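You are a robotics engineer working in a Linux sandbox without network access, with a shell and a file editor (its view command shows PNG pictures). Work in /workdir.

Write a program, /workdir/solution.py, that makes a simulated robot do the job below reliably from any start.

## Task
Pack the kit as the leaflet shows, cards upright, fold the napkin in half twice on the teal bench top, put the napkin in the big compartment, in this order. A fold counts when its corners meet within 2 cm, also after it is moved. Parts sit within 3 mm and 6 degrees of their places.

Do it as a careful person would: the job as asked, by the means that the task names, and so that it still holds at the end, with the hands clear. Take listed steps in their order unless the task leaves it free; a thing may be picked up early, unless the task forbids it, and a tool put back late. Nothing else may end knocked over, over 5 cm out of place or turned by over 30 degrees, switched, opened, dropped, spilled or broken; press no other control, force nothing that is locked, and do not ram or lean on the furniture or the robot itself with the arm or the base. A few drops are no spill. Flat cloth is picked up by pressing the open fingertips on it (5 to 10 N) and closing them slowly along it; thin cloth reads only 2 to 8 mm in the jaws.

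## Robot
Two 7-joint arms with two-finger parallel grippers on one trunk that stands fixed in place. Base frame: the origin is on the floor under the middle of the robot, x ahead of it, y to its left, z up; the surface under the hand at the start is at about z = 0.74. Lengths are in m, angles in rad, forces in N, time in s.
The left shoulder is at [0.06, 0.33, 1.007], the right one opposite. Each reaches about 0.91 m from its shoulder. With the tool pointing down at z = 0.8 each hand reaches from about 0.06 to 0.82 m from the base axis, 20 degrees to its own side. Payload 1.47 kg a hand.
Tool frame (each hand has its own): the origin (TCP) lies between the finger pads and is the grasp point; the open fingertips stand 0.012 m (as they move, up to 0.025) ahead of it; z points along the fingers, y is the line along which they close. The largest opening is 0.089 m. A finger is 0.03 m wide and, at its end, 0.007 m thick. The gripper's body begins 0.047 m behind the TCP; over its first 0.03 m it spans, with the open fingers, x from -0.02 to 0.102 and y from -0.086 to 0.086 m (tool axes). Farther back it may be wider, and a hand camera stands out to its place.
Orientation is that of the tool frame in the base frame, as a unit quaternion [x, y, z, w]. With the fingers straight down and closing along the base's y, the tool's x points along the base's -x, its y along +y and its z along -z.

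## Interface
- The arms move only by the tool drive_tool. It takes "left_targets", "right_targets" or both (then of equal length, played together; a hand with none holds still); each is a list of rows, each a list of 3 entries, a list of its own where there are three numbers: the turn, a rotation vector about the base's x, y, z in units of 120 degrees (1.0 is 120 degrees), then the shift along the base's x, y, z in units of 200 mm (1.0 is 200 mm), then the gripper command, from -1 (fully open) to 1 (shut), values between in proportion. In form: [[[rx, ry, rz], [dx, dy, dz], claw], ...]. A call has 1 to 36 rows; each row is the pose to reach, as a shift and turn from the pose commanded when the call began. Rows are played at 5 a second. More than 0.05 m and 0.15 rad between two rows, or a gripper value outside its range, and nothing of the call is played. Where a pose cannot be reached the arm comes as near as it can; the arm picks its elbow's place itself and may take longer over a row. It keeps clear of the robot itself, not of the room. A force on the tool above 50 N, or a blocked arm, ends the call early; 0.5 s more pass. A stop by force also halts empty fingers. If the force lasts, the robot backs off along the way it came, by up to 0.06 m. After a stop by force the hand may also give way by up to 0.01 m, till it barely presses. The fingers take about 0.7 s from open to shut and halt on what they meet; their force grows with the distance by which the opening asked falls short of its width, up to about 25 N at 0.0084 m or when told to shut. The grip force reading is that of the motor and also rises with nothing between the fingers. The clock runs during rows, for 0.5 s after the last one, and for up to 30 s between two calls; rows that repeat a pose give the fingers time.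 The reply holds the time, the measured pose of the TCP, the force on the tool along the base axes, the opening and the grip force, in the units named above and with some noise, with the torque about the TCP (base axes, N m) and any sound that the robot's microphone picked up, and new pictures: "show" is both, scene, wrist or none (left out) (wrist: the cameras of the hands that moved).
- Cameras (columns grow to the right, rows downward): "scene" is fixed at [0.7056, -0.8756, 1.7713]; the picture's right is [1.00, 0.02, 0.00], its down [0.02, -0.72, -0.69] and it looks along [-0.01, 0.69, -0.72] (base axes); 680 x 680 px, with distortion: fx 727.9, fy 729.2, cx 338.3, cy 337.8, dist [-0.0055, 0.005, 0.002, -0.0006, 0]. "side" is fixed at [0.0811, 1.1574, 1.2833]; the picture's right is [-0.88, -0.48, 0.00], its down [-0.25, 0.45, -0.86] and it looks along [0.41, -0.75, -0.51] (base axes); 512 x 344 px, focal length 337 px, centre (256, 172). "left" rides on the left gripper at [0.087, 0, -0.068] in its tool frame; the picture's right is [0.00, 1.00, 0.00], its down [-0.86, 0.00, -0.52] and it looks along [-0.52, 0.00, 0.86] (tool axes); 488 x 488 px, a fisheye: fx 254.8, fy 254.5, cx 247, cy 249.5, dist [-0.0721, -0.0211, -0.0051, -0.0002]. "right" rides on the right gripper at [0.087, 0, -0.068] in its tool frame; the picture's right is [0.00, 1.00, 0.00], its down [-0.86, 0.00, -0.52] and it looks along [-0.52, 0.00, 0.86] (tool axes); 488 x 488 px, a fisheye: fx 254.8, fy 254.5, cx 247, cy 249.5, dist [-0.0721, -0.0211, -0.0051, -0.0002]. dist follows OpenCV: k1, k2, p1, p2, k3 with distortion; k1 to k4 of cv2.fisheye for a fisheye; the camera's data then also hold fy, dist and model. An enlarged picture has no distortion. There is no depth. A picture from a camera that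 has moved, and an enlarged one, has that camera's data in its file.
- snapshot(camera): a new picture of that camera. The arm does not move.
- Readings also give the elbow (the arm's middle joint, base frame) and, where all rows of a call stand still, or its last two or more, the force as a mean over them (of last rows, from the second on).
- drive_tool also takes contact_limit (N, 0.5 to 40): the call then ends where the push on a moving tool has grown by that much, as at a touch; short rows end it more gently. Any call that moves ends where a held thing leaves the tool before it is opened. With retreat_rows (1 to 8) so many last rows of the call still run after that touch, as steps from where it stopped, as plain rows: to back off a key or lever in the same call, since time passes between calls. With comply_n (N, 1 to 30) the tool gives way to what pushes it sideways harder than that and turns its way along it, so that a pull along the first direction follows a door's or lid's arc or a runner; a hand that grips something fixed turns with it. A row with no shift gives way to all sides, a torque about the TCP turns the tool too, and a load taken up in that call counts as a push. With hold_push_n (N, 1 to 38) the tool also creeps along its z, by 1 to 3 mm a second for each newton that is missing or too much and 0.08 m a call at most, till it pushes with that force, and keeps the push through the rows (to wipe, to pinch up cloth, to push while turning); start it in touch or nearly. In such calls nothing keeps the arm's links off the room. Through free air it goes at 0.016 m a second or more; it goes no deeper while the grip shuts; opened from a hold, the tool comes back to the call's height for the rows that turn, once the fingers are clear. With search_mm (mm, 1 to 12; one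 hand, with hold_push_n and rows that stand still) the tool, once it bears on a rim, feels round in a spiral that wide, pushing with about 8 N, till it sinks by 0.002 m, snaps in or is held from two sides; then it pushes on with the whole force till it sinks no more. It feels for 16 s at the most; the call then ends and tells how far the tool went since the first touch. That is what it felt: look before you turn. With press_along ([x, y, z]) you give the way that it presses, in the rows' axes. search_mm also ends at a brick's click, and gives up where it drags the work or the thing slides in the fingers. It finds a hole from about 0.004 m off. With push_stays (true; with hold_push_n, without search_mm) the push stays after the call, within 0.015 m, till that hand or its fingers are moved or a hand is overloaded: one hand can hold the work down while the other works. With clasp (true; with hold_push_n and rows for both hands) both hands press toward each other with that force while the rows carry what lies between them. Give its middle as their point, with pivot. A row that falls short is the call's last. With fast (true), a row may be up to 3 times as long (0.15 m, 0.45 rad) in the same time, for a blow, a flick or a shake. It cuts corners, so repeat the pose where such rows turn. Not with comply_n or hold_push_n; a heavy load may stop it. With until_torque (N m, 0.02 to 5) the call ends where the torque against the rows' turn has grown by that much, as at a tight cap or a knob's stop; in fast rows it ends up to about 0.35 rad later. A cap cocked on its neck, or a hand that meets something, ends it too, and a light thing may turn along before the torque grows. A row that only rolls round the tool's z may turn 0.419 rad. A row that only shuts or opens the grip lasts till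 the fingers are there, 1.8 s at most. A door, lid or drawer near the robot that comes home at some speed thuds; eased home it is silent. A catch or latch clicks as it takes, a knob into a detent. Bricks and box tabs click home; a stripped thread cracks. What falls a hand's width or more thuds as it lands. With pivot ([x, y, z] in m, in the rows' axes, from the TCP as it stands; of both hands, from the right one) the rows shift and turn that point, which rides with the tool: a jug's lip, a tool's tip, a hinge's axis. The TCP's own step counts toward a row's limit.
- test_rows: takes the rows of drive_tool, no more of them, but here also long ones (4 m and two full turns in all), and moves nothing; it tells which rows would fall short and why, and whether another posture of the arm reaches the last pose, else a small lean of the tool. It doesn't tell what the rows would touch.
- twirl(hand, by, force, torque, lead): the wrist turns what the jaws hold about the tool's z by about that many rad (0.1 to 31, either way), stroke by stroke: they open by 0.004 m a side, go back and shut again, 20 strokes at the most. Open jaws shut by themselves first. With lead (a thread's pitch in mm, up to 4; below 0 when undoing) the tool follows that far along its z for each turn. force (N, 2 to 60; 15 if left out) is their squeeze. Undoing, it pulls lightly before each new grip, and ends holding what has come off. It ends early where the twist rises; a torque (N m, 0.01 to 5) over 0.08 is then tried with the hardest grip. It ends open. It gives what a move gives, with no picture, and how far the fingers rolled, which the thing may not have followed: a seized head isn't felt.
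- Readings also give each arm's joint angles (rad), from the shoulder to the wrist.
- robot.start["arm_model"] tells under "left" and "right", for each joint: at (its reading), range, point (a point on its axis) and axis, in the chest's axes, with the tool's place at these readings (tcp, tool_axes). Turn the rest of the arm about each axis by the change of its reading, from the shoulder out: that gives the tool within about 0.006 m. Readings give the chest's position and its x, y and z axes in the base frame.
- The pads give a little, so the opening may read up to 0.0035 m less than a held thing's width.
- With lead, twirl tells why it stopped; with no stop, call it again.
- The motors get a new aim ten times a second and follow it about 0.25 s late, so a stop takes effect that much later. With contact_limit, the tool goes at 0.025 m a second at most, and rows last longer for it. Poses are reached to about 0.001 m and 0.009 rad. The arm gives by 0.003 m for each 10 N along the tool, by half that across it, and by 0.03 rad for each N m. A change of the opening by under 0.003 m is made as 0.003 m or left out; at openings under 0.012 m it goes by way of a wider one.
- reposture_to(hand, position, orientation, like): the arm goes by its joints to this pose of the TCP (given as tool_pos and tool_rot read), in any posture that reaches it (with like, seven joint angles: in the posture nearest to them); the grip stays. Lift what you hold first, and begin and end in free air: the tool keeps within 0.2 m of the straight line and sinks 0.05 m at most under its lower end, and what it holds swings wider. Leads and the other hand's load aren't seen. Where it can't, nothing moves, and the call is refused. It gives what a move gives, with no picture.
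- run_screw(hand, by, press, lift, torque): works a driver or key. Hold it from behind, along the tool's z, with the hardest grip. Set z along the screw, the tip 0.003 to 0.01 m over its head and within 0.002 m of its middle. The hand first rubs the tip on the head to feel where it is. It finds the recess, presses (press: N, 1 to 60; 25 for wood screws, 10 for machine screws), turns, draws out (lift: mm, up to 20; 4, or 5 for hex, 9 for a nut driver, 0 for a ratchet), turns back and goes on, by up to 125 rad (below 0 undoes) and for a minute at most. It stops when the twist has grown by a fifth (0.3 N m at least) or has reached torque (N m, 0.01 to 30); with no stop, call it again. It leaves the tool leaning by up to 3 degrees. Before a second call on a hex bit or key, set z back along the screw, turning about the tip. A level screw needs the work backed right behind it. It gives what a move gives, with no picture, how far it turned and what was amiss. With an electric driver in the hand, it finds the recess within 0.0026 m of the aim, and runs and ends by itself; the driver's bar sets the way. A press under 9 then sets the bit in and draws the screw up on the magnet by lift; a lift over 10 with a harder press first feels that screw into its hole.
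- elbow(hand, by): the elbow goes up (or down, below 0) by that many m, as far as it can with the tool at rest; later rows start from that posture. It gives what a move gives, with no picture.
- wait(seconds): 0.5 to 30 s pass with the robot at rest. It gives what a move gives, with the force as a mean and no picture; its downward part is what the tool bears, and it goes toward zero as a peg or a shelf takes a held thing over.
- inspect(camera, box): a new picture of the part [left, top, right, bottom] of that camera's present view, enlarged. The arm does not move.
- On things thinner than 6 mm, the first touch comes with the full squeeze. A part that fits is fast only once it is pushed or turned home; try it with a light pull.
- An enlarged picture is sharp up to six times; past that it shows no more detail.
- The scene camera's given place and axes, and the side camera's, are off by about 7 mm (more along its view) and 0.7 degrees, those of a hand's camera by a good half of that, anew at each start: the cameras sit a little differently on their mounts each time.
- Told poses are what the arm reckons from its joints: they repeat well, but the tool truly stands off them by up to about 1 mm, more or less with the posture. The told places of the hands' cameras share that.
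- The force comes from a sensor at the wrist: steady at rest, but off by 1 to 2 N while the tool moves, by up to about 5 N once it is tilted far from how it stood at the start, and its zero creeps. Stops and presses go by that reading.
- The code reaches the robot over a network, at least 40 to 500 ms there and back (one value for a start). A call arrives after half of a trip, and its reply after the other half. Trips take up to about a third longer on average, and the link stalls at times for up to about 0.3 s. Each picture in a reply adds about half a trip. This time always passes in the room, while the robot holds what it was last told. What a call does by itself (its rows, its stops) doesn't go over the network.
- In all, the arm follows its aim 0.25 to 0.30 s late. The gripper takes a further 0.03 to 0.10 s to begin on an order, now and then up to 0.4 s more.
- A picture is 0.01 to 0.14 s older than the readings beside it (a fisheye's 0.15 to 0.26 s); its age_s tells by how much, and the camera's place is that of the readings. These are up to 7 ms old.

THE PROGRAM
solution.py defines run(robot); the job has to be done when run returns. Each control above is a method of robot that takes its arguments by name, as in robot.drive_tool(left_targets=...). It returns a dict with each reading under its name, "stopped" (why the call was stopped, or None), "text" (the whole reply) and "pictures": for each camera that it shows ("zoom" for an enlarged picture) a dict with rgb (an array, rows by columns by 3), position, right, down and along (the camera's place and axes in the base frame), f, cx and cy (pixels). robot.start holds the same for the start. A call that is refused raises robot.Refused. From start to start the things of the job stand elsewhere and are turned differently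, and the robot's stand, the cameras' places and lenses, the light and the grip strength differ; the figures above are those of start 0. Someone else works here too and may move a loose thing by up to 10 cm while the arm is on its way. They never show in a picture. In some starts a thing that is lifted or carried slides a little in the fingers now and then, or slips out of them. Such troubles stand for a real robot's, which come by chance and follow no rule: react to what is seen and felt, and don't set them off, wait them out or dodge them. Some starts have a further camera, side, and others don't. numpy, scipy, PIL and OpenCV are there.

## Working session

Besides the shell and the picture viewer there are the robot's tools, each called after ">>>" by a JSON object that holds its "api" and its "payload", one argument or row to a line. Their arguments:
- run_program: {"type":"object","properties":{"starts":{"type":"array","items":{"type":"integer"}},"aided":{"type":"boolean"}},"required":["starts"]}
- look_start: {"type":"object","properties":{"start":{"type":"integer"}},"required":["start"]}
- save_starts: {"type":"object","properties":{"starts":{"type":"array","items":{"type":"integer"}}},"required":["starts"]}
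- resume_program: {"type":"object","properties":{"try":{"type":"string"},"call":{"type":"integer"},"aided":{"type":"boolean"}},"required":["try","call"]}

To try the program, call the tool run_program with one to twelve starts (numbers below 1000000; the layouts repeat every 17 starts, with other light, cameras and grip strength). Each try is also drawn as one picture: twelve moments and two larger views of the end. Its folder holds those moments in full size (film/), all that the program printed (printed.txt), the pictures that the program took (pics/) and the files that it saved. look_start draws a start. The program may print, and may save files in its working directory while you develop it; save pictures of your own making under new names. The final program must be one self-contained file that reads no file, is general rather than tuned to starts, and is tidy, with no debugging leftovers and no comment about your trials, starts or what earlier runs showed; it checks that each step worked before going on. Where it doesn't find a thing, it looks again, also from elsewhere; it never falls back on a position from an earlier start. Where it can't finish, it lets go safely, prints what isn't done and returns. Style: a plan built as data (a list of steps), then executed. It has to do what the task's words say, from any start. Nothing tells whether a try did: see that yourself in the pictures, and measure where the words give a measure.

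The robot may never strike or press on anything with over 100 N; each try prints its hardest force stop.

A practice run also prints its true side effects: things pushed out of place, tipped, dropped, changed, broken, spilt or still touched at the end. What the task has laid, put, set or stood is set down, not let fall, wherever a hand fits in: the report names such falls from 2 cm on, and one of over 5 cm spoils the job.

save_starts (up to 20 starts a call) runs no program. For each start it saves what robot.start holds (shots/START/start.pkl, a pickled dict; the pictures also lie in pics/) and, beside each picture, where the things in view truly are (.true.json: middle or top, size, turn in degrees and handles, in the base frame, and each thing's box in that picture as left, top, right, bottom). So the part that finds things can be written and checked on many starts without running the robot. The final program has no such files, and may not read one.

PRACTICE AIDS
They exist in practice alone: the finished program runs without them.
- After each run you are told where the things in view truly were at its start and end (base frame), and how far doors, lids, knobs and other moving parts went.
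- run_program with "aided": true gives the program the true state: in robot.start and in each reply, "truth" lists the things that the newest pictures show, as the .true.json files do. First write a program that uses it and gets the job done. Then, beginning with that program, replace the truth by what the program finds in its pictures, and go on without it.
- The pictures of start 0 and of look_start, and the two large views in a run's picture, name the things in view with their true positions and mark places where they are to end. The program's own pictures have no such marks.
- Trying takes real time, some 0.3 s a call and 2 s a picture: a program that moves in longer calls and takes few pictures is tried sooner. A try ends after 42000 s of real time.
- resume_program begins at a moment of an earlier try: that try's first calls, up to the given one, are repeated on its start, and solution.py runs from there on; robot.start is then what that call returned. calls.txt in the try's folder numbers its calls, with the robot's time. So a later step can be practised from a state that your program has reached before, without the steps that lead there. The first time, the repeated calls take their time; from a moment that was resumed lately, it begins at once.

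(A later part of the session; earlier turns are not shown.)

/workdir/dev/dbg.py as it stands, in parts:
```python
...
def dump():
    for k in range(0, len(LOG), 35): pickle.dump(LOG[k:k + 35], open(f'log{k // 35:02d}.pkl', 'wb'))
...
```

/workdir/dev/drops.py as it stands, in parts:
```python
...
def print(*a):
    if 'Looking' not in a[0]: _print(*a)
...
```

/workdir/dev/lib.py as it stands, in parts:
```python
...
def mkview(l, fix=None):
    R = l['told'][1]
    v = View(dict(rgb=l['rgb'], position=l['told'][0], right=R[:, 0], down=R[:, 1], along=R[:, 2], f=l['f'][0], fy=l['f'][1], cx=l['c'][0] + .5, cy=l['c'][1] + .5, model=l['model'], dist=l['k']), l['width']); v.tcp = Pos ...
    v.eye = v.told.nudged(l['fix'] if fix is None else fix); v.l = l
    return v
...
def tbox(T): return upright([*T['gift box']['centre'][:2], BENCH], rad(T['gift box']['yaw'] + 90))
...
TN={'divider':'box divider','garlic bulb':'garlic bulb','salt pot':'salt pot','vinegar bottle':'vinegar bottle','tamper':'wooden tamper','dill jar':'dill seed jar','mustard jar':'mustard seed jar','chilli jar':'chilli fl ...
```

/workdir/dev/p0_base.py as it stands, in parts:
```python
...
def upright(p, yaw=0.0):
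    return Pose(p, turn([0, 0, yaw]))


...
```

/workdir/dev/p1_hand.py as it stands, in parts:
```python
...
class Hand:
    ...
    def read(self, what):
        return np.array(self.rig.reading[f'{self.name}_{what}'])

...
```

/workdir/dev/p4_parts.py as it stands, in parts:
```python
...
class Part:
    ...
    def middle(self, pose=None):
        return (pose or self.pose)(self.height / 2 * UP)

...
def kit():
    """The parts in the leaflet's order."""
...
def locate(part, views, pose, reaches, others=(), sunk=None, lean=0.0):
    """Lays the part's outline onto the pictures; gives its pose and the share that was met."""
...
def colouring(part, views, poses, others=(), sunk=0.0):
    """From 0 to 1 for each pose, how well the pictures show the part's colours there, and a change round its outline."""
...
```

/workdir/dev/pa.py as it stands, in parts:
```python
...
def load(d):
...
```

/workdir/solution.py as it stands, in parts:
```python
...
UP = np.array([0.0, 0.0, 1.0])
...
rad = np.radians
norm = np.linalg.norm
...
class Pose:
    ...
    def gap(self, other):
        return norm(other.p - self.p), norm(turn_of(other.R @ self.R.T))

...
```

```bash
cd /workdir && cat dev/p2_edges.py dev/p3_kit.py dev/p9_job.py
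```

```text
# ---------------------------------------------------------------- fitting outlines to pictures

def edge(a, b, outward, sign=0, step=0.004):
    """Rows of point, tangent, outward direction and sign (+1: brighter outward, 0: either)."""
    a, b = np.array(a, float), np.array(b, float)
    count = max(2, int(norm(b - a) / step))
    points = a + (b - a) * ((np.arange(count) + 0.5) / count)[:, None]
    return np.hstack([points, np.tile([*unit(b - a), *outward, sign], (count, 1))])


def ring(centre, radius, sign=0, count=28):
    angles = (np.arange(count) + 0.3) * 2 * np.pi / count
    out = np.stack([np.cos(angles), np.sin(angles), 0 * angles], 1)
    return np.hstack([centre + radius * out, np.cross(UP, out), out, np.full((count, 1), sign)])


def gripper_mask(view):
    """The pixels that the hand's own fingers and body may cover."""
    half = view.width / 2
    tip = fingertip(view.width) + 0.0015
    lumps = [corners([-0.04, -0.05, -0.09], [0.022, 0.05, -0.042])]
    for side in (-1, 1):
        lumps += [corners([-0.0165, half - 0.001, tip - 0.04], [0.0165, half + 0.0082, tip]) * [1, side, 1],
                  corners([-0.012, half, tip - 0.05], [0.012, half + 0.014, tip - 0.018]) * [1, side, 1],
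                  corners([-0.02, half - 0.002, -0.06], [0.02, half + 0.03, tip - 0.036]) * [1, side, 1]]
    return cover(view, [view.tcp(lump) for lump in lumps])


def fingertip(width):
    """How far the fingertips stand ahead of the TCP."""
    return np.sqrt(0.055 ** 2 - (width / 2 - 0.01) ** 2) - 0.031


def tips_at(point, yaw, tilt, width):
    """The tool pose that has the fingertips just on this point."""
    pose = tool(point, yaw, tilt)
    return pose + (0.015 * abs(np.sin(tilt)) * UP - fingertip(width) * pose.R[:, 2])


def cover(view, lumps, mask=None):
    """Marks the pixels covered by convex lumps, each given by its corners."""
    mask = np.zeros(view.rgb.shape[:2], np.uint8) if mask is None else mask
    for lump in lumps:
        lump = np.vstack([lump, (lump + np.roll(lump, 1, 0)) / 2, (lump + np.roll(lump, 2, 0)) / 2])
        ahead = (lump - view.eye.p) @ view.eye.R[:, 2] > 0.01
        if ahead.sum() > 2:
            pixels = np.clip(view.project(lump[ahead]), -4000, 4000)
            cv2.fillConvexPoly(mask, cv2.convexHull(pixels.round().astype(np.int32)), 1)
    return mask


def across(view, rows, eye, mask):
    """The rows of an outline that can be seen, with their pixels, normals and pixels per metre."""
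    pixels = view.project(rows[:, :3], eye)
    along = unit(view.project(rows[:, :3] + 1e-4 * rows[:, 3:6], eye) - pixels)
    normals = along[:, ::-1] * [-1, 1]
    outward = ((view.project(rows[:, :3] + 1e-4 * rows[:, 6:9], eye) - pixels) * normals).sum(1)
    normals *= np.where(outward < 0, -1, 1)[:, None]
    seen = view.inside(pixels, 5) & (sample(mask, pixels) == 0) & ((rows[:, :3] - eye.p) @ eye.R[:, 2] > 0.02)
    scale = view.f[0] / np.median(norm(rows[:, :3] - eye.p, axis=1)) if len(rows) else 1.0
    return rows[seen], pixels[seen], normals[seen], scale


def contrast(change, signs):
    """The strength of an edge from the change of colour over it."""
    either = norm(change, axis=-1) / np.sqrt(3)
    return np.where(signs == 0, either, signs * change.mean(-1))


def trace(view, rows, eye, mask, reach):
    """Looks for the picture's edge within reach (m) of each point of the outline."""
    rows, pixels, normals, scale = across(view, rows, eye, mask)
    reach = max(reach * scale, 2.5)
    step = max(0.5, reach / 16)
    image = cv2.GaussianBlur(view.rgb.astype(np.float32), (0, 0), max(0.7, step))
    offsets = np.arange(-int(reach / step) - 2, int(reach / step) + 3) * step
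    line = pixels[:, None] + normals[:, None] * offsets[:, None]
    sideways = 1.5 * normals[:, None, ::-1] * [-1, 1]
    colours = sum(sample(image, line + k * sideways) for k in (-1, 0, 1)) / 3
    change = (colours[:, 3:] - colours[:, :-3]) * 120 / (colours[:, 3:] + colours[:, :-3] + 60).mean(-1, keepdims=True)
    strength = contrast(change, rows[:, 9:10])
    offsets = (offsets[3:] + offsets[:-3]) / 2
    peaks = strength[:, 1:-1] * (strength[:, 1:-1] >= np.maximum(strength[:, :-2], strength[:, 2:]))
    best = (np.sqrt(np.maximum(peaks, 0)) * np.exp(-(offsets[1:-1] / reach) ** 2)).argmax(1) + 1
    a, b, c = (strength[np.arange(len(best)), best + k] for k in (-1, 0, 1))
    shift = offsets[best] + step * np.clip((a - c) / np.minimum(2 * (a - 2 * b + c), -1e-6), -1, 1)
    weight = np.clip((b - 2.5) / 5, 0, 1) * (b >= np.maximum(a, c))
    return rows[:, :3], pixels + normals * shift[:, None], normals, weight, scale


def fit(terms, spread, reaches, start=None):
    """Finds the small changes x that lay outlines onto the edges in pictures.

    A term is (view, mask, outline, eye): eye(x) is the camera's pose in the outline's frame, and
    outline(eye) the rows to look for. spread tells how far each entry of x may be from zero.
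    Returns x, the share of the outlines that was met, and how many points were in view.
    """
    spread = np.array(spread, float)
    x = np.zeros(len(spread)) if start is None else np.array(start, float)
    for reach in reaches:
        marks = [trace(view, outline(eye(x)), eye(x), mask, reach) for view, mask, outline, eye in terms]
        weights = np.concatenate([mark[3] for mark in marks])
        scales = np.concatenate([np.full(len(mark[3]), mark[4]) for mark in marks])
        if len(weights) < 8:
            return x, 0.0, len(weights)

        def misses(x):
            return np.concatenate([((view.project(mark[0], eye(x)) - mark[1]) * mark[2]).sum(1)
                                   for (view, _, _, eye), mark in zip(terms, marks)])

        miss = misses(x)
        J = np.stack([(misses(x + 1e-5 * e) - miss) / 1e-5 for e in np.eye(len(x))], 1)
        change = np.zeros(len(x))
        for softness in (1, 0.5, 0.25, 0.25):
            w = weights / (1 + ((miss + J @ change) / np.maximum(0.6, softness * reach * scales)) ** 2) ** 2
            change = -np.linalg.solve(J.T @ (J * w[:, None]) + np.diag(spread ** -2),
                                      J.T @ (w * miss) + x / spread ** 2)
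        x = x + change
    met = (weights > 0.2) & (abs(miss + J @ change) < np.maximum(1.0, 0.0005 * scales))
    return x, met.mean(), len(met)


# ---------------------------------------------------------------- colours

def raw_tones(view):
    logs = np.log(cv2.GaussianBlur(view.rgb.astype(np.float32), (0, 0), 0.7) + 10)
    return np.dstack([logs[..., 0] - logs[..., 1], logs[..., 2] - logs[..., 1], logs.mean(2)])


@lru_cache(maxsize=12)
def tones(view):
    """Each pixel's redness, blueness and brightness in logarithms, relative to the bench top."""
    spots = raw_tones(view.wide)[::4, ::4].reshape(-1, 3)
    teal = spots[(spots[:, 0] < -0.2) & (spots[:, 1] > -0.22)]
    return raw_tones(view) - (np.median(teal, 0) if len(teal) > 50 else np.median(spots, 0))


def likeness(tone, colour):
    """From 0 to 1, how well the tones agree with a colour given as ranges."""
    low, high = np.moveaxis(colour, -1, 0)
    return np.exp(-((np.maximum(0, np.maximum(low - tone, tone - high)) / [0.07, 0.07, 0.14]) ** 2).sum(-1))


class Chart:
    """What several views show over a part of the bench, as maps at chosen heights."""

    def __init__(self, views, low, high, cell=0.003):
        self.cell = cell
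        xs, ys = (np.arange(low[k], high[k], cell) for k in (0, 1))
        self.grid = np.stack([*np.meshgrid(xs, ys, indexing='ij'), np.full((len(xs), len(ys)), BENCH)], -1)
        self.views = [(view, tones(view), gripper_mask(view)) for view in views]
        self.layers = {}

    def seen(self, height):
        """For each view, the tones of the cells at this height and which cells it shows."""
        if height not in self.layers:
            self.layers[height] = []
            for view, tone, mask in self.views:
                pixels = view.project(self.grid + height * UP)
                seen = view.inside(pixels) & (sample(mask, pixels) == 0)
                self.layers[height].append((sample(tone, pixels), seen))
        return self.layers[height]

    def layer(self, height, colour):
        """How much the views agree that each cell at this height has the colour."""
        votes = sum(likeness(tone, colour) * seen for tone, seen in self.seen(height))
        count = sum(seen for _, seen in self.seen(height))
        return ((votes / np.maximum(count, 1.15)) ** 2).astype(np.float32)

    def stencil(self, yaw, size, offset=0.0):
        """Averages over a disc (one size) or a rectangle (two) that is offset along its y, less a band round it."""
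        reach = int((norm(size) / 2 + abs(offset) + 0.02) / self.cell)
        spots = np.stack(np.meshgrid(*[np.arange(-reach, reach + 1) * self.cell] * 2, indexing='ij'), -1)
        if len(size) == 1:
            beyond = norm(spots, axis=-1) - size[0] / 2
        else:
            beyond = (abs(spots @ turn([0, 0, yaw])[:2, :2] - [0, offset]) - np.array(size) / 2).max(-1)
        inner = np.clip(0.5 - beyond / self.cell, 0, 1)
        band = (beyond > 0.003) & (beyond < 0.013)
        return (inner / inner.sum() - band / band.sum()).astype(np.float32)

    def guesses(self, patches, count, allowed=1):
        """The likeliest poses of a thing with these patches (height, colour, size, any offset), with their scores."""
        yaws = [0.0] if len(patches[0][2]) == 1 else rad(np.arange(-90, 90, 3)) * (len(patches[0]) - 2)
        maps = [self.layer(*patch[:2]) for patch in patches]
        scores = np.array([sum(cv2.filter2D(layer, -1, self.stencil(yaw, *patch[2:]), borderType=cv2.BORDER_CONSTANT)
                               for layer, patch in zip(maps, patches)) / len(maps) for yaw in yaws])
        best = scores.max(0) * allowed
        found = []
        for _ in range(count):
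            cell = np.unravel_index(best.argmax(), best.shape)
            found.append((upright(self.grid[cell], yaws[scores[:, cell[0], cell[1]].argmax()]), float(best[cell])))
            best[norm(self.grid - self.grid[cell], axis=-1) < 0.02] = -1
        return found


# ---------------------------------------------------------------- the kit

# Colours as ranges of redness, blueness and brightness relative to the bench top.
GREEN = ((0.0, 0.2), (-0.8, -0.38), (-0.1, 0.7))
YELLOW = ((0.38, 0.55), (-1.1, -0.55), (0.2, 0.8))
RED = ((0.85, 1.5), (-0.42, -0.12), (-0.35, 0.3))
BLACK = ((0.28, 0.4), (-0.05, 0.03), (-0.95, -0.25))
WHITE = ((0.22, 0.34), (-0.03, 0.04), (0.7, 1.1))
IVORY = ((0.27, 0.37), (-0.14, -0.07), (0.0, 0.9))
WOOD = ((0.4, 0.53), (-0.3, -0.19), (-0.15, 0.7))
GOLD = ((0.42, 0.58), (-0.92, -0.62), (-0.55, 0.35))
AMBER = ((0.56, 0.9), (-0.6, -0.14), (-0.8, 0.05))
FOREST = ((-0.16, 0.08), (-0.23, -0.14), (-0.95, 0.1))
PAPER = ((0.22, 0.37), (-0.14, 0.04), (0.0, 1.1))
WALNUT = ((0.4, 0.56), (-0.18, -0.07), (-0.8, -0.15))
DILL = ((-0.02, 0.15), (-0.65, -0.24), (-0.8, 0.3))
MUSTARD = ((0.36, 0.53), (-0.85, -0.42), (-0.6, 0.6))
CHILLI = ((0.7, 1.25), (-0.25, 0.0), (-1.0, 0.35))
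PEPPER = ((0.18, 0.35), (-0.03, 0.05), (-1.2, -0.2))
BLUE = ((-0.05, 0.2), (0.18, 0.5), (-1.0, 0.3))
LABEL = ((0.24, 0.36), (-0.12, 0.0), (0.05, 1.0))
SLATE = ((0.24, 0.4), (-0.04, 0.08), (-1.1, 0.15))
MALT = ((0.64, 0.9), (-0.3, -0.04), (-1.1, 0.1))

# The box's frame: x runs toward the holes, y to the left, and z starts on the bench.
FLOOR, TRAY, RIM, LEDGE = 0.006, 0.0222, 0.036, 0.0175
BACK_ROW, FRONT_ROW, PITCH = 0.1442, 0.0883, 0.053
HOLES = ([(BACK_ROW, (1.5 - k) * PITCH, r) for k, r in enumerate((0.021, 0.021, 0.019, 0.0175))]
         + [(FRONT_ROW, (1.5 - k) * PITCH, 0.016) for k in range(4)])
SLOT_LINE = -0.1729
SLOTS = ((0.0359, 0.0916, 0.004), (-0.0577, 0.0495, 0.005))     # middle, length, width
GUIDE_LINE = 0.0555
BAY = np.array([-0.055, 0.0, FLOOR])                            # the middle of the big compartment
RACK = 0.016                                                    # the height of the cards' racks on the bench
BOX_PATCHES = [(0.03, (*WOOD[:2], (-1.0, 0.9)), (0.346, 0.236))]


def box_rows():
    far, near, half, wall = 0.18, -0.1656, 0.11775, 0.0075
    rows = [ring([x, y, TRAY], r, 1) for x, y, r in HOLES]
    for x, out in ((far, 1), (near, -1)):
        rows += [edge([x, -0.114, RIM], [x, 0.114, RIM], [out, 0, 0], -1, 0.006),
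                 edge([x - out * wall, -0.105, RIM], [x - out * wall, 0.105, RIM], [-out, 0, 0], -1, 0.006)]
    for out in (-1, 1):
        rows += [edge([near + 0.004, out * half, z], [far - 0.004, out * half, z], [0, out, 0], sign, 0.006)
                 for z, sign in ((RIM, -1), (0, 0))]
        for y, length, width in SLOTS:
            x, end = SLOT_LINE + out * width / 2, y + out * length / 2
            rows += [edge([x, y - length / 2 + 0.002, LEDGE], [x, y + length / 2 - 0.002, LEDGE],
                          [out, 0, 0], 1, 0.003),
                     edge([SLOT_LINE - 0.001, end, LEDGE], [SLOT_LINE + 0.001, end, LEDGE], [0, out, 0], 1, 0.0006)]
    return np.vstack(rows)


BOX_ROWS = box_rows()


def box_outline(eye):
    """The box's edges that stand out from this place: its silhouette, holes and slots."""
    points, sight = BOX_ROWS[:, :3], eye.p - BOX_ROWS[:, :3]
    at_rim = points + sight * ((RIM - points[:, 2]) / sight[:, 2])[:, None]
    facing = (sight * BOX_ROWS[:, 6:9]).sum(1)
    rim = (points[:, 2] == RIM) & (facing < -0.005 * (BOX_ROWS[:, 7] == 0))
    foot = (points[:, 2] == 0) & (facing >= 0)
    hole = (points[:, 2] == TRAY) & (at_rim[:, 0] < 0.170) & (abs(at_rim[:, 1]) < 0.108)
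    slot = (points[:, 2] == LEDGE) & (at_rim[:, 0] < -0.1675)
    return BOX_ROWS[rim | foot | hole | slot]


def finger_rows(width):
    """The edges of the fingers against the background, in the tool frame."""
    half, tip = width / 2, 0.0187
    rows = []
    for s in (-1, 1):
        rows += [edge([0.015, s * (half + 0.007), tip - 0.014], [0.015, s * (half + 0.007), tip - 0.001],
                      [0, s, 0], 1, 0.0006),
                 edge([0.015, s * (half + 0.0026), tip], [0.015, s * (half + 0.0064), tip], [0, 0, 1], 1, 0.0002)]
    return np.vstack(rows)


def flat(x):
    """A change of (x, y, yaw) as a nudge of a pose."""
    return [x[0], x[1], 0, 0, 0, x[2]]


def find_box(view, last, contents):
    """The box's pose from one wide picture, or None. Its contents, as clouds in its frame, hide some of its edges."""
    best, mask = (0.45, None), gripper_mask(view)
    blobs = Chart([view], (0.2, -0.55), (1.0, 0.45), 0.005).guesses(BOX_PATCHES, 2)
    guesses = [pose.nudged(flat([x, y, yaw])).nudged(flat([-0.007, 0, 0]))
               for pose, _ in blobs for x in (0, -0.015, 0.015) for y in (0, -0.015, 0.015) for yaw in (0, np.pi)]
    for guess in [last] + [guess for guess in guesses if guess.gap(last)[1] < 1] if last else guesses:
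        hidden = cover(view, map(guess, contents), mask.copy())
        term = (view, hidden, box_outline, lambda x: guess.nudged(flat(x)).inv() @ view.eye.nudged(x[3:]))
        x, met, count = fit([term], [0.01, 0.01, 0.05] + [0.003] * 6, (0.012, 0.008, 0.005, 0.003))
        if met > best[0] and count > (100 if contents else 150):
            best = (met, guess.nudged(flat(x)))
        if best[0] > (0.55 if guess is last else 0.7):
            break
    find_box.met = best[0]  # dev
    return best[1]


def solve_mount(views, finger_view, box):
    """The camera's offset from its told place, the box's pose, and how well both outlines were met."""
    def box_eye(k, view):
        return lambda x: box.nudged([*x[6:9], 0, 0, x[9]]).inv() @ view.told.nudged(x[:6] + x[10 + 6 * k:16 + 6 * k])

    spread = [0.005] * 3 + [0.007] * 3 + [0.01, 0.01, 0.0005, 0.03] + ([0.0003] * 3 + [0.0004] * 3) * len(views)
    terms = [(view, gripper_mask(view), box_outline, box_eye(k, view)) for k, view in enumerate(views)]
    x, _, _ = fit(terms, spread, (0.009, 0.007, 0.005, 0.003, 0.002))
    rows, clear = finger_rows(finger_view.width), np.zeros(finger_view.rgb.shape[:2], np.uint8)
    mount = finger_view.tcp.inv() @ finger_view.told
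    terms.append((finger_view, clear, lambda eye: rows, lambda x: mount.nudged(x[:6])))
    x, met, _ = fit(terms, spread, (0.003, 0.002, 0.0015, 0.001), x)
    fingers_met = fit([(finger_view, clear, lambda eye: rows, lambda _: mount.nudged(x[:6]))], [1], [0.001])[1]
    return x[:6], box.nudged([*x[6:8], 0, 0, 0, x[9]]), min(met, fingers_met)


# ---------------------------------------------------------------- the job

def make_plan(rig, packer, folder):
    """The steps of the job: (what it is, action, its arguments)."""
    return [
        ('raise the arms', rig.wake, ()),
        *[(f'calibrate the {name} camera', packer.calibrate, (name,)) for name in HANDS],
        ('find the parts', packer.survey, ()),
        *[(f'pack the {name}', packer.pack, (name,)) for name in packer.parts],
        ('find the napkin', folder.find, ()),
        ('fold the napkin once', folder.fold_first, ()),
        ('fold the napkin again', folder.fold_second, ()),
        ('tighten the second fold', folder.tighten, (0.009,)),
        ('find the box again', packer.seek_box, (rig.left,)),
        ('put the napkin in the big compartment', folder.stow, ()),
        ('smooth it there', folder.smooth, ()),
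        ('tighten its fold there', folder.tighten, (0.011,)),
        ('see that it lies folded in the compartment', folder.confirm_stowed, ()),
        ('take the hands away', rig.withdraw, ()),
    ]


def carry_out(action, arguments):
    """Does one step, and begins it anew if what it needs has been moved."""
    for _ in range(3):
        try:
            return action(*arguments)
        except Moved:
            continue
    return action(*arguments)


def run(robot):
    rig = Rig(robot)
    packer = Packer(rig)
    plan = make_plan(rig, packer, Folder(rig, packer))
    for number, (_, action, arguments) in enumerate(plan):
        try:
            carry_out(action, arguments)
        except (Trouble, robot.Refused) as trouble:
            print(f'Stopped: {trouble}. Not done: ' + '; '.join(name for name, _, _ in plan[number:-1]) + '.')
            rig.withdraw()
            return
    print('The kit is packed, and the napkin lies folded in the big compartment.')
```

```bash
cd /workdir && for f in dev/dbg.py dev/pk.py dev/full.py dev/pack_only.py dev/drops.py dev/dsum.py dev/blk.py dev/lib.py dev/mkset.py dev/tseek.py dev/tplan.py b.sh f.sh; do echo "#### $f"; cat $f; done
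```

```text
#### dev/dbg.py


# ---- dev only
import pickle
LOG = []
TAG = ['']
_look = Hand.look
def look(self, *a, **k):
    v = _look(self, *a, **k)
    import sys
    LOG.append(dict(rgb=v.rgb, tag=TAG[0] or sys._getframe(1).f_code.co_name, hand=self.name, told=(v.told.p, v.told.R), tcp=(v.tcp.p, v.tcp.R), f=v.f, c=v.c, model=v.model, k=v.k,
                    width=v.width, fix=self.fix.copy(), truth=self.rig.reading.get('truth'), joints=self.read('joint angles'), meas=(self.pose.p, self.pose.R), clock=self.rig.reading.get('clock')))
    return v
Hand.look = look
def dump():
    for k in range(0, len(LOG), 35): pickle.dump(LOG[k:k + 35], open(f'log{k // 35:02d}.pkl', 'wb'))
def things(r): return {t['name']: t for t in (r['truth']['things'] if isinstance(r['truth'], dict) else r['truth'])}
np.set_printoptions(precision=4, suppress=True, linewidth=160)
#### dev/pk.py
TN={'divider':'box divider','garlic bulb':'garlic bulb','salt pot':'salt pot','vinegar bottle':'vinegar bottle','tamper':'wooden tamper','dill jar':'dill seed jar','mustard jar':'mustard seed jar','chilli jar':'chilli flake jar','peppercorn jar':'peppercorn jar','gift card':'gift card','price ticket':'kit price ticket'}
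SAID = []
def say(*a):
    f = lambda v: f'{v:.4f}' if isinstance(v, float) and 0 < abs(v) < 0.01 else f'{v:.2f}' if isinstance(v, float) else np.array2string(v, precision=1, floatmode='fixed', separator=',').replace(' ', '') if isinstance(v, np.ndarray) else str(v)
    SAID.append(f'{len(LOG):3d} ' + ' '.join(map(f, a))); open('said.txt', 'w').write('\n'.join(SAID) + '\n')
def probe(pk, part, hand, held):
    r = pk.rig.reading
    if hand is None:
        if 'truth' in r and TN[part.name] in things(r): t = things(r)[TN[part.name]]; say('  true-placed', (np.array(t['centre']) - part.pose([0, 0, part.height / 2])) * 1000, 'tilt', t['tilt'])
        return
    LOG[-1]['held'] = (held.p, held.R); LOG[-1]['part'] = part.name
    if 'truth' in r and TN[part.name] in things(r):
        t = things(r)[TN[part.name]]; c = (hand.pose @ held)([0, 0, part.height / 2])
        say('  true-believed', (np.array(t['centre']) - c) * 1000, 'tilt', t['tilt'])

def aftermath(pk):
    rig = pk.rig; rig.note(rig.robot.wait(seconds=2))
    for h in rig.hands: h.look()
    r = rig.note(rig.robot.snapshot(camera='scene')); LOG.append(dict(rgb=r['pictures']['scene']['rgb'], tag='scene'))
_note = Rig.note
def note(self, reply):
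    import sys
    f = max(norm(reply.get(h + '_contact_force', [0])) for h in HANDS)
    s = reply.get('stopped')
    if f > 22 or s and 'touch' not in s[:60] and 'contact' not in s[:80]:
        fr, names = sys._getframe(1), []
        while fr and len(names) < 6: names.append(fr.f_code.co_name); fr = fr.f_back
        say('  STOP', round(f), str(s)[:110], '<'.join(names))
    return _note(self, reply)
Rig.note = note
def describe(s):
    j = s.hand.arm.posture(s.tool); R = s.tool.R
    return f'{s.hand.name[0]} w{s.width*1000:.0f}+{(s.opening-s.width)*1000:.0f} sw{np.degrees(s.hand.arm.swing(s.tool)):.0f} t{np.degrees(np.arcsin(R[2,0])):.0f} r{np.degrees(np.arcsin(R[2,1])):.0f} j' + ','.join(map(str, np.degrees(j[3:]).round().astype(int)))
#### dev/full.py
def C(rig): return np.array(things(rig.reading)['napkin']['own_corners'])
def has(rig): return 'truth' in rig.reading and 'napkin' in things(rig.reading)
def rectify(v, f, w, h, cell=0.0005, z=0.002):
    xs = np.arange(-w / 2, w / 2, cell); ys = np.arange(h / 2, -h / 2, -cell)
    return sample(v.rgb, v.project(f(np.stack([*np.meshgrid(xs, ys), np.full((len(ys), len(xs)), z)], -1))))
def state(rig, tag, along, across=None):
    if not has(rig): return
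    c = C(rig); across = -np.cross(UP, along) if across is None else across; ints = lambda v: str((np.array(v) * 1000).round().astype(int).tolist()).replace(' ', '')
    pairs = [norm(c[i] - c[j]) for i in range(4) for j in range(i)]
    if min(pairs) > 0.2: return say(tag, 'open', ints(c[:, :2]))
    if max(pairs) > 0.2:
        a = unit((c[0] + c[3] - c[1] - c[2]) * [1, 1, 0]); b = -UP if tag == 'hang' else np.cross(UP, a)
        return say(tag, 'STRIP lower-top A', ints([(c[3] - c[0]) @ a, (c[3] - c[0]) @ b]), 'B', ints([(c[2] - c[1]) @ a, (c[2] - c[1]) @ b]))
    d = (c - c[1])[[2, 3, 0]]
    say(tag, 'SQUARE along', ints(d @ along), 'across', ints(d @ across), 'MAX', round(max(pairs) * 1000), things(rig.reading)['napkin']['lies_open'], round(rig.reading['clock']))
def peek(who, tag, what):
    if isinstance(who, Rig):
        if tag in SHOTS:
            h = min(who.hands, key=lambda h: h.pose.p[2] - 0.02 * h.side); TAG[0] = 'p'; h.look(h.pose(corners([0.01, -0.045, -0.01], [0.025, 0.045, 0.045])), pad=5); TAG[0] = ''
        if tag == 'hang' and has(who):
            d = (C(who) - pair_frame(who).p)[[1, 2, 3, 0]] * 1000; say('HANG fwd', (d @ what).round(), 'len', -d[:, 2].round(), 'z', round((pair_frame(who).p[2] - BENCH) * 1000))
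        return state(who, tag, -UP if tag == 'hang' else -what, np.cross(UP, what))
    if tag == 'stowed':
        LOG.append(dict(rgb=rectify(what, who.packer.box @ Pose(BAY), 0.24, 0.24), tag='rect')); return state(who.rig, tag, -who.packer.box.R[:, 0])
    f = who.cloth.facing(rad(25)); big = who.cloth.sides(0).max() > 0.2
    LOG.append(dict(rgb=rectify(what, f, 0.38 if big else 0.22, 0.38 if who.cloth.sides(0).min() > 0.2 else 0.22), tag='rect'))
    x = f.R[:, 0]
    if has(who.rig) and not big:
        d = C(who.rig).mean(0) - f.p; x = max([-f.R[:, 0], f.R[:, 1]], key=lambda a: d @ a - np.cross(UP, a) @ d)
    state(who.rig, tag, x)
def aftermath(rig):
    rig.note(rig.robot.wait(seconds=2))
    r = rig.note(rig.robot.snapshot(camera='scene')); LOG.append(dict(rgb=r['pictures']['scene']['rgb'], tag='scene'))
SKIP = ()
def run(robot):
    rig = Rig(robot); packer = Packer(rig); folder = Folder(rig, packer); failed = False
    try:
        for name, action, arguments in make_plan(rig, packer, folder):
            if name.startswith(SKIP) or failed and name.startswith('pack'): continue
            say('==', name, round(rig.reading['clock']))
            try: carry_out(action, arguments)
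            except (Trouble, robot.Refused) as e:
                print('TROUBLE', name, e); say('TROUBLE', e); aftermath(rig); rig.withdraw(); failed = True
                if not name.startswith('pack'): break
            if name.startswith('calibrate'): say('fix', str([(h.fix * 1000).round(3).tolist() for h in rig.hands]), str(packer.box.p.round(4).tolist()), str(round(packer.box.yaw, 4)))
        pass
    finally: dump()

SHOTS = ('tipped', 'pinched', 'ironed', 'landed')
CAMS = {}
def zoom(rig, point, half=0.16, cam='scene', tag='z'):
    d = rig.robot.snapshot(camera=cam)['pictures'][cam] if cam not in CAMS else CAMS[cam]; CAMS[cam] = d
    v = View(d); px = v.project(np.array(point)); h = half * v.f[0] / norm(np.array(point) - v.eye.p)
    b = np.clip([px - h, px + h], 0, np.array(d['rgb'].shape[1::-1])).ravel().astype(int).tolist()
    try: r = rig.robot.inspect(camera=cam, box=b); LOG.append(dict(rgb=r['pictures']['zoom']['rgb'], tag=tag))
    except rig.robot.Refused: pass
#### dev/pack_only.py
SHOTS = ()
SKIP = ("find the napkin", "fold", "tighten", "put", "find the box again", "smooth", "see that")
#### dev/drops.py
ARM = [None]
_travel = Hand.travel
def travel(self, stations, pace=0.045):
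    if ARM[0] is None or pace != 0.035: return _travel(self, stations, pace)
    share, ARM[0] = ARM[0], None
    path = [self.arm.eased(p, 0.004) for p in between(self.pose, stations, pace)]; path += path[-1:] * 4; r = int(share * (len(path) - 2)); w = claw_for(self.width + 0.01)
    say(' DROP', r, len(path) - 4, (path[r].p - BENCH * UP) * 1000)
    self.play(path[:r + 2] + [path[r + 1]] * 3, [1] * r + [w] * 5); self.grip(0); return 'left the tool'
Hand.travel = travel
_survey = Packer.survey
def survey(self, anew=False):
    try: _survey(self, anew)
    finally:
        if anew:
            T = {}
            for l in LOG[-8:]: T.update(things(l))
            LOG[-1]['box'] = (self.box.p, self.box.R); LOG[-1]['packed'] = [p.name for p in self.parts.values() if p.packed]; LOG[-1]['parts'] = list(self.parts)
            for k, p in enumerate([p for p in self.parts.values() if not p.packed]):
                t = T.get(TN[p.name])
                if t is None: say('  TRUE', p.name, 'unseen'); continue
                e = np.array(t['centre']) - p.pose(p.height / 2 * UP)
                if k == 0 or t['tilt'] > 12 or norm(e) > 0.006: say('  TRUE', p.name, self.box.inv()(t['centre']) * 1000, 'tilt', t['tilt'], 'err', e * 1000)
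Packer.survey = survey
DROPPED = lambda part: not part.rest
def run(robot):
    rig = Rig(robot); pk = Packer(rig)
    try:
        rig.wake(); pk.calibrate('left'); pk.calibrate('right'); pk.survey()
        rng = np.random.default_rng(int(abs(rig.right.fix[0]) * 1e6))
        for name in list(pk.parts):
            say('==', name, round(rig.reading['clock'])); ARM[0] = rng.uniform(0.1, 1) if DROPPED(pk.parts[name]) else None
            try: pk.pack(name)
            except (Trouble, robot.Refused) as e:
                print('TROUBLE', name, e); say('TROUBLE', e); aftermath(rig); rig.withdraw(); del pk.parts[name]
                for n in list(pk.parts):
                    if 'not found' in str(e) and n in str(e): break
                else: continue
                break
    finally: dump()
_print = print
def print(*a):
    if 'Looking' not in a[0]: _print(*a)
DROPPED = lambda part: part.name != 'divider'
#### dev/dsum.py
import sys, glob, re
for d in sorted(glob.glob(f'/workdir/runs/{sys.argv[1]}_start*')):
    print(d.split('/')[-1])
    for blk in open(d + '/said.txt').read().split('== ')[2:]:
        L = blk.split('\n'); name = L[0].split()[0][:4]
        drop = [re.search(r'DROP (\d+) (\d+)', l).groups() for l in L if 'DROP' in l]
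        tr = [re.search(r'(\[.*?\]) tilt (\d+) err (\[.*\])', l) for l in L if 'TRUE ' + ' '.join(L[0].split()[:-1]) in l]
        f = lambda m: f"{[round(v) for v in eval(m[1])]} t{m[2]} e{round(sum(v*v for v in eval(m[3]))**.5)}".replace(', ', ',') if m else '?'
        print(' ', name, '/'.join(drop[0]) if drop else '-', f(tr[0]) if tr else 'seat', 'sv', len(tr), 'ng', blk.count('NO GRIP'), 'FAIL' if 'TROUBLE' in blk else 'ok', end=' |')
    print()
#### dev/blk.py
import sys, re
n = int(sys.argv[3]) if len(sys.argv) > 3 else 16
for blk in open(f'/workdir/runs/{sys.argv[1]}/said.txt').read().split('== ')[1:]:
    if sys.argv[2] in blk.split('\n')[0]:
        L = [re.sub(r' +', ' ', re.sub(r'stopped in row \d+ \(\w+ hand\): the force on the tool changed.*?(?= \d\.\d+$)', 'TOUCH', l)) for l in blk.split('\n') if not ('STOP' in l and 'changed by' in l) and 'UNWIND' not in l]
        print('\n'.join(l[:150] for l in L[:n]))
#### dev/lib.py
import sys, glob, pickle, time, json
sys.path.insert(0, '/workdir/dev')
from show import *
for _f in sorted(glob.glob('/workdir/dev/p[0-9]_*.py')): exec(compile(open(_f).read(), _f, 'exec'))
np.set_printoptions(precision=2, suppress=True, linewidth=170)
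def mkview(l, fix=None):
    R = l['told'][1]
    v = View(dict(rgb=l['rgb'], position=l['told'][0], right=R[:, 0], down=R[:, 1], along=R[:, 2], f=l['f'][0], fy=l['f'][1], cx=l['c'][0] + .5, cy=l['c'][1] + .5, model=l['model'], dist=l['k']), l['width']); v.tcp = Pose(*l['tcp'])
    v.eye = v.told.nudged(l['fix'] if fix is None else fix); v.l = l
    return v
def truth(start, cam='scene'):
    T = {}
    for f in glob.glob(f'/workdir/shots/{start % 17}/pics/*.true.json'):
        T.update({t['name']: t for t in json.load(open(f))['things']})
    return T
def tbox(T): return upright([*T['gift box']['centre'][:2], BENCH], rad(T['gift box']['yaw'] + 90))
def draw(view, rows, eye, mask=None, reach=0.001, k=2):
    im = cv2.resize(view.rgb, None, fx=k, fy=k, interpolation=cv2.INTER_CUBIC)
    mask = np.zeros(view.rgb.shape[:2], np.uint8) if mask is None else mask
    m = cv2.resize(mask, None, fx=k, fy=k); im[(m > 0) & (cv2.erode(m, np.ones((3, 3))) == 0)] = (0, 255, 255)
    P, px, n, w, sc = trace(view, rows, eye, mask, reach)
    for p in view.project(P, eye): cv2.circle(im, tuple(np.round((p + .5) * k - .5).astype(int)), 2, (0, 255, 0), -1)
    for p in px[w > 0.2]: cv2.circle(im, tuple(np.round((p + .5) * k - .5).astype(int)), 1, (255, 0, 0), -1)
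    return im
TN={'divider':'box divider','garlic bulb':'garlic bulb','salt pot':'salt pot','vinegar bottle':'vinegar bottle','tamper':'wooden tamper','dill jar':'dill seed jar','mustard jar':'mustard seed jar','chilli jar':'chilli flake jar','peppercorn jar':'peppercorn jar','gift card':'gift card','price ticket':'kit price ticket'}
#### dev/mkset.py
from lib import *
out = []
for d in sorted(glob.glob('/workdir/runs/10[01]_start*')):
    L = load(d); last = None
    for k, l in enumerate(L):
        if 'box' in l:
            T = {}
            for m in L[k - 7:k + 1]: T.update({t['name']: t for t in (m['truth']['things'] if isinstance(m['truth'], dict) else m['truth'])})
            c = {n: np.array(T[TN[n]]['centre']) for n in TN if TN[n] in T}; odd = {n: c[n] for n in c if T[TN[n]]['tilt'] > 10}
            if last is not None and all(n in last and norm(odd[n] - last[n]) < 0.008 for n in odd): continue
            new = [n for n in odd if last is None or n not in last or norm(odd[n] - last[n]) > 0.008]; last = c
            out.append(dict(run=d.split('/')[-1], k=k, views=[{a: b for a, b in m.items() if a != 'truth'} for m in L[k - 7:k + 1]], T=T, box=l['box'], new=new))
print(len(out), sum(len(o['new']) for o in out)); print(out[-1]['T']['gift card']); print(out[-1]['T']['kit price ticket']); print(out[-1]['T']['divider rack'], list(out[-1]['T']))
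pickle.dump(out, open('/workdir/dev/set101.pkl', 'wb'))
#### dev/tseek.py
from lib import *
import multiprocessing as mp
cv2.setNumThreads(1); MODE = int(sys.argv[1])
exec(open('seek.py').read())
S = pickle.load(open('set101.pkl', 'rb'))
def setup(o):
    K = {p.name: p for p in kit()}
    for n, p in K.items():
        t = o['T'].get(TN[n])
        if t and t['tilt'] < 10: p.pose = upright(np.array(t['centre']) - p.height / 2 * UP, rad(t['yaw']))
    V = [mkview(l) for l in o['views']]; box = Pose(*o['box'])
    return K, V, box, Chart(V, (0.2, box.p[1] - 0.56), (1.02, box.p[1] + 0.15))
def one(job):
    i, n = job; o = S[i]; K, V, box, chart = setup(o); p = K[n]; t = o['T'][TN[n]]; t0 = time.time()
    F = seek(p, chart, V, [q for q in K.values() if q.pose and q is not p])
    ev = lambda f: (round(norm(f[3](p.height / 2 * UP) - t['centre']) * 1000), round(np.degrees(np.arccos(f[3].R[2, 2]))))
    return i, n, t['tilt'], [(*ev(f), round(f[0] * 100), round(f[1] * 100)) for f in F], time.time() - t0, F[0][3] if F else None
if __name__ == '__main__':
    jobs = [(i, n) for i, o in enumerate(S) for n in o['new'] if i not in (17, 21, 29, 43, 45)]
    if len(sys.argv) > 2: jobs = [j for j in jobs if eval(sys.argv[2])]
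    with mp.Pool() as P: R = P.map(one, jobs, 1)
    good = [r for r in R if r[3] and r[3][0][0] <= 4 and (abs(r[3][0][1] - r[2]) < 8 or r[1][0] in 'gp' and r[1][1] in 'ir')]
    print(len(good), 'of', len(R), round(np.mean([r[4] for r in R]), 1), 's; good:', ' '.join(f'{r[1][:2]}{r[3][0][2]}/{r[3][0][3]}' for r in good))
    for r in R:
        if not any(r is g for g in good): print(r[0], r[1][:4], r[2], str(r[3][:4]).replace(' ', ''))
    pickle.dump([(r[0], r[1], r[5].p, r[5].R) for r in good], open('found101.pkl', 'wb'))
#### dev/tplan.py
import sys; sys.path.insert(0,'/workdir/dev')
from lib import *
class Fake:
    def __init__(s, n): s.start = pickle.load(open(f'/workdir/shots/{n}/start.pkl', 'rb'))
def scene(n, upto):
    rig = Rig(Fake(n)); pk = Packer(rig); T = truth(n); pk.box = tbox(T)
    for k, p in enumerate(pk.parts.values()):
        t = T[TN[p.name]]; p.pose = upright([*t['centre'][:2], BENCH + p.rest], rad(t['yaw']))
        if p.rest and hasattr(pk, 'note_racks'): pass
    if hasattr(pk, 'find_parts'): pk.racks = [p.pose(p.rack) for p in pk.parts.values() if p.rest]
    for p in list(pk.parts.values())[:upto]: p.packed = True
    pk.place_box(pk.box); return rig, pk
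def desc(s):
    if s is None: return '-'
    j = s.hand.arm.posture(s.tool); R = s.tool.R
    return f'{s.hand.name[0]} w{s.width*1000:.0f} sw{np.degrees(s.hand.arm.swing(s.tool)):.0f} t{np.degrees(np.arcsin(R[2,0])):.0f} r{np.degrees(np.arcsin(R[2,1])):.0f} j{np.degrees(j[2:]).round().astype(int).tolist()}'
if __name__ == '__main__':
    for n, k, xy in ((4, 7, (0.876, -0.207)), (3, 3, (0.5, -0.36))):
        rig, pk = scene(n, k); part = list(pk.parts.values())[k]; room = pk.room(part)
        for where, base in (('far', upright([*xy, BENCH])), ('bay', pk.box @ Pose(BAY))):
            for yaw in range(0, 360, 45):
                start = base @ upright(0 * UP, rad(yaw)) @ part.fallen; t0 = time.time()
                a, b, c = choose(rig.hands, part, start, pk.box @ Pose(BAY), room)
                o = f'{n} {where} cap{(yaw + 90) % 360} {c:.0f} {desc(a)} | {desc(b)} {time.time() - t0:.0f}s'
                if c > 25:
                    a, b, c = choose(rig.hands, part, start, pk.box @ upright(BAY, np.pi) @ part.fallen, room); o += f' LAY {c:.0f} {desc(a)}'
                print(o)
#### b.sh
#!/bin/bash
# dev build: parts + debug hooks + experiment files
cd /workdir; cat dev/p[0-9]_*.py dev/dbg.py "$@" > solution.py; python3 -m py_compile solution.py
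python3 dev/lint.py solution.py
#### f.sh
#!/bin/bash
# final build
cd /workdir; python3 dev/strip.py; python3 -m py_compile solution.py; python3 dev/lint.py solution.py all
```

```bash
cd /workdir && ls runs | tail -30; ls runs/101_start* | head -40; df -h /workdir | tail -1; du -sh runs
```

```text
098_start37
098_start38
098_start39
098_start40
098_start41
098_start42
099_start121
099_start122
099_start123
099_start124
099_start125
099_start126
099_start127
099_start128
100_start129
100_start130
100_start131
100_start132
100_start133
100_start134
100_start135
100_start136
101_start1
101_start129
101_start131
101_start132
101_start133
101_start135
101_start5
101_start7
runs/101_start1:
calls.txt
film
film.png
log00.pkl
pics
printed.txt
said.txt
solution.py

runs/101_start129:
calls.txt
film
film.png
log00.pkl
log01.pkl
log02.pkl
log03.pkl
log04.pkl
log05.pkl
log06.pkl
pics
printed.txt
said.txt
solution.py

runs/101_start131:
calls.txt
film
film.png
log00.pkl
log01.pkl
log02.pkl
log03.pkl
log04.pkl
log05.pkl
log06.pkl
log07.pkl
log08.pkl
pics
/dev/vda        252G   14G   68G  17% /
11G	runs
```

```bash
cd /workdir/dev && cat > tsits.py <<'E'
from lib import *
import re
out = []
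for d in sorted(glob.glob('/workdir/runs/10[01]_start*')):
    L = load(d); name = None; box = None; TT = {}
    lines = open(d + '/said.txt').read().split('\n')
    for ln in lines:
        m = re.search(r'== (?:pack the )?(.*) \d+$', ln)
        if m: name = m[1]
        if ' sits ' in ln:
            k = int(ln.split()[0]) - 1; l = L[k]
            th = lambda m: {t['name']: t for t in (m['truth']['things'] if isinstance(m['truth'], dict) else m['truth'])} if m.get('truth') else {}
            T = {}
            for m_ in L[:k + 1]: T.update(th(m_))
            now = th(l)
            wide = [m_ for m_ in L[:k] if m_.get('hand') == l['hand'] and m_.get('model') == 'fisheye'][-1]
            out.append(dict(run=d.split('/')[-1], k=k, name=name, l={a: b for a, b in l.items() if a != 'truth'}, wide={a: b for a, b in wide.items() if a != 'truth'}, T=T, now=TN[name] in now))
pickle.dump(out, open('sits.pkl', 'wb')); print(len(out))
E
python3 tsits.py; cat > tsits2.py <<'E'
from lib import *
S = pickle.load(open('sits.pkl', 'rb')); R = {}
for o in S:
    K = {p.name: p for p in kit()}; T = o['T']; box = tbox(T); p = K[o['name']]
    for n, q in K.items():
        t = T.get(TN[n])
        if t and t['tilt'] < 10 and q is not p: q.pose = upright(np.array(t['centre']) - q.height / 2 * UP, rad(t['yaw']))
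    others = [q for q in K.values() if q.pose]
    v = mkview(o['l']); v.wide = mkview(o['wide']); pose = box @ p.seat
    t = T[TN[p.name]]; pos = o['now'] and norm(np.array(t['centre']) - p.middle(pose)) < 0.005 and t['tilt'] < 12
    seen, met = locate(p, [v], pose, (0.003, 0.002, 0.001), others, p.socket)
    c = colouring(p, [v], [seen], others, p.socket)[0]
    R.setdefault((p.name, pos), []).append((round(met * 100), round(c * 100), round(seen.gap(pose)[0] * 1000), o['run'], o['k'], t['tilt']))
for k in sorted(R):
    r = sorted(R[k], key=lambda a: (a[0] + a[1]) * (1 if k[1] else -1))
    print(k[0][:4], k[1], len(r), ' '.join(f'{a[0]}/{a[1]}' for a in r[:9]), r[0][3:])
E
python3 tsits2.py
```

```text
118
chil False 4 35/16 42/0 41/0 29/4 ('101_start133', 219, 70)
chil True 11 94/56 96/55 85/77 94/73 92/76 94/75 94/76 93/77 94/76 ('100_start130', 66, 0)
dill False 5 54/0 52/0 42/0 41/0 31/0 ('101_start7', 79, 90)
dill True 12 97/51 93/67 95/69 97/69 95/74 95/75 93/77 96/74 94/77 ('100_start131', 54, 0)
garl False 1 86/0 ('101_start131', 23, 66)
garl True 11 38/50 58/52 62/54 62/59 67/55 70/54 65/62 67/66 75/63 ('100_start135', 25, 0)
must False 6 62/0 34/20 26/13 33/0 29/0 28/0 ('101_start5', 132, 90)
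must True 10 82/13 92/43 90/53 95/52 95/53 92/71 93/74 93/75 93/76 ('100_start131', 59, 0)
pepp False 2 75/0 52/0 ('101_start133', 234, 90)
pepp True 10 95/1 94/35 93/44 93/59 89/65 96/61 92/69 95/69 96/70 ('100_start135', 60, 0)
salt False 8 51/56 43/47 36/33 53/0 48/0 15/22 17/13 5/15 ('101_start132', 116, 16)
salt True 9 66/71 99/69 99/75 99/75 98/79 100/77 100/79 100/80 100/87 ('100_start131', 39, 0)
tamp False 3 29/0 27/0 22/0 ('101_start7', 48, 96)
tamp True 11 49/48 76/43 76/46 72/52 72/53 82/43 80/46 85/41 83/51 ('101_start129', 153, 0)
vine False 5 41/4 32/2 25/4 10/4 9/3 ('101_start7', 45, 90)
vine True 10 77/50 72/57 79/66 77/72 82/71 80/73 83/71 84/73 87/76 ('100_start135', 35, 0)
```

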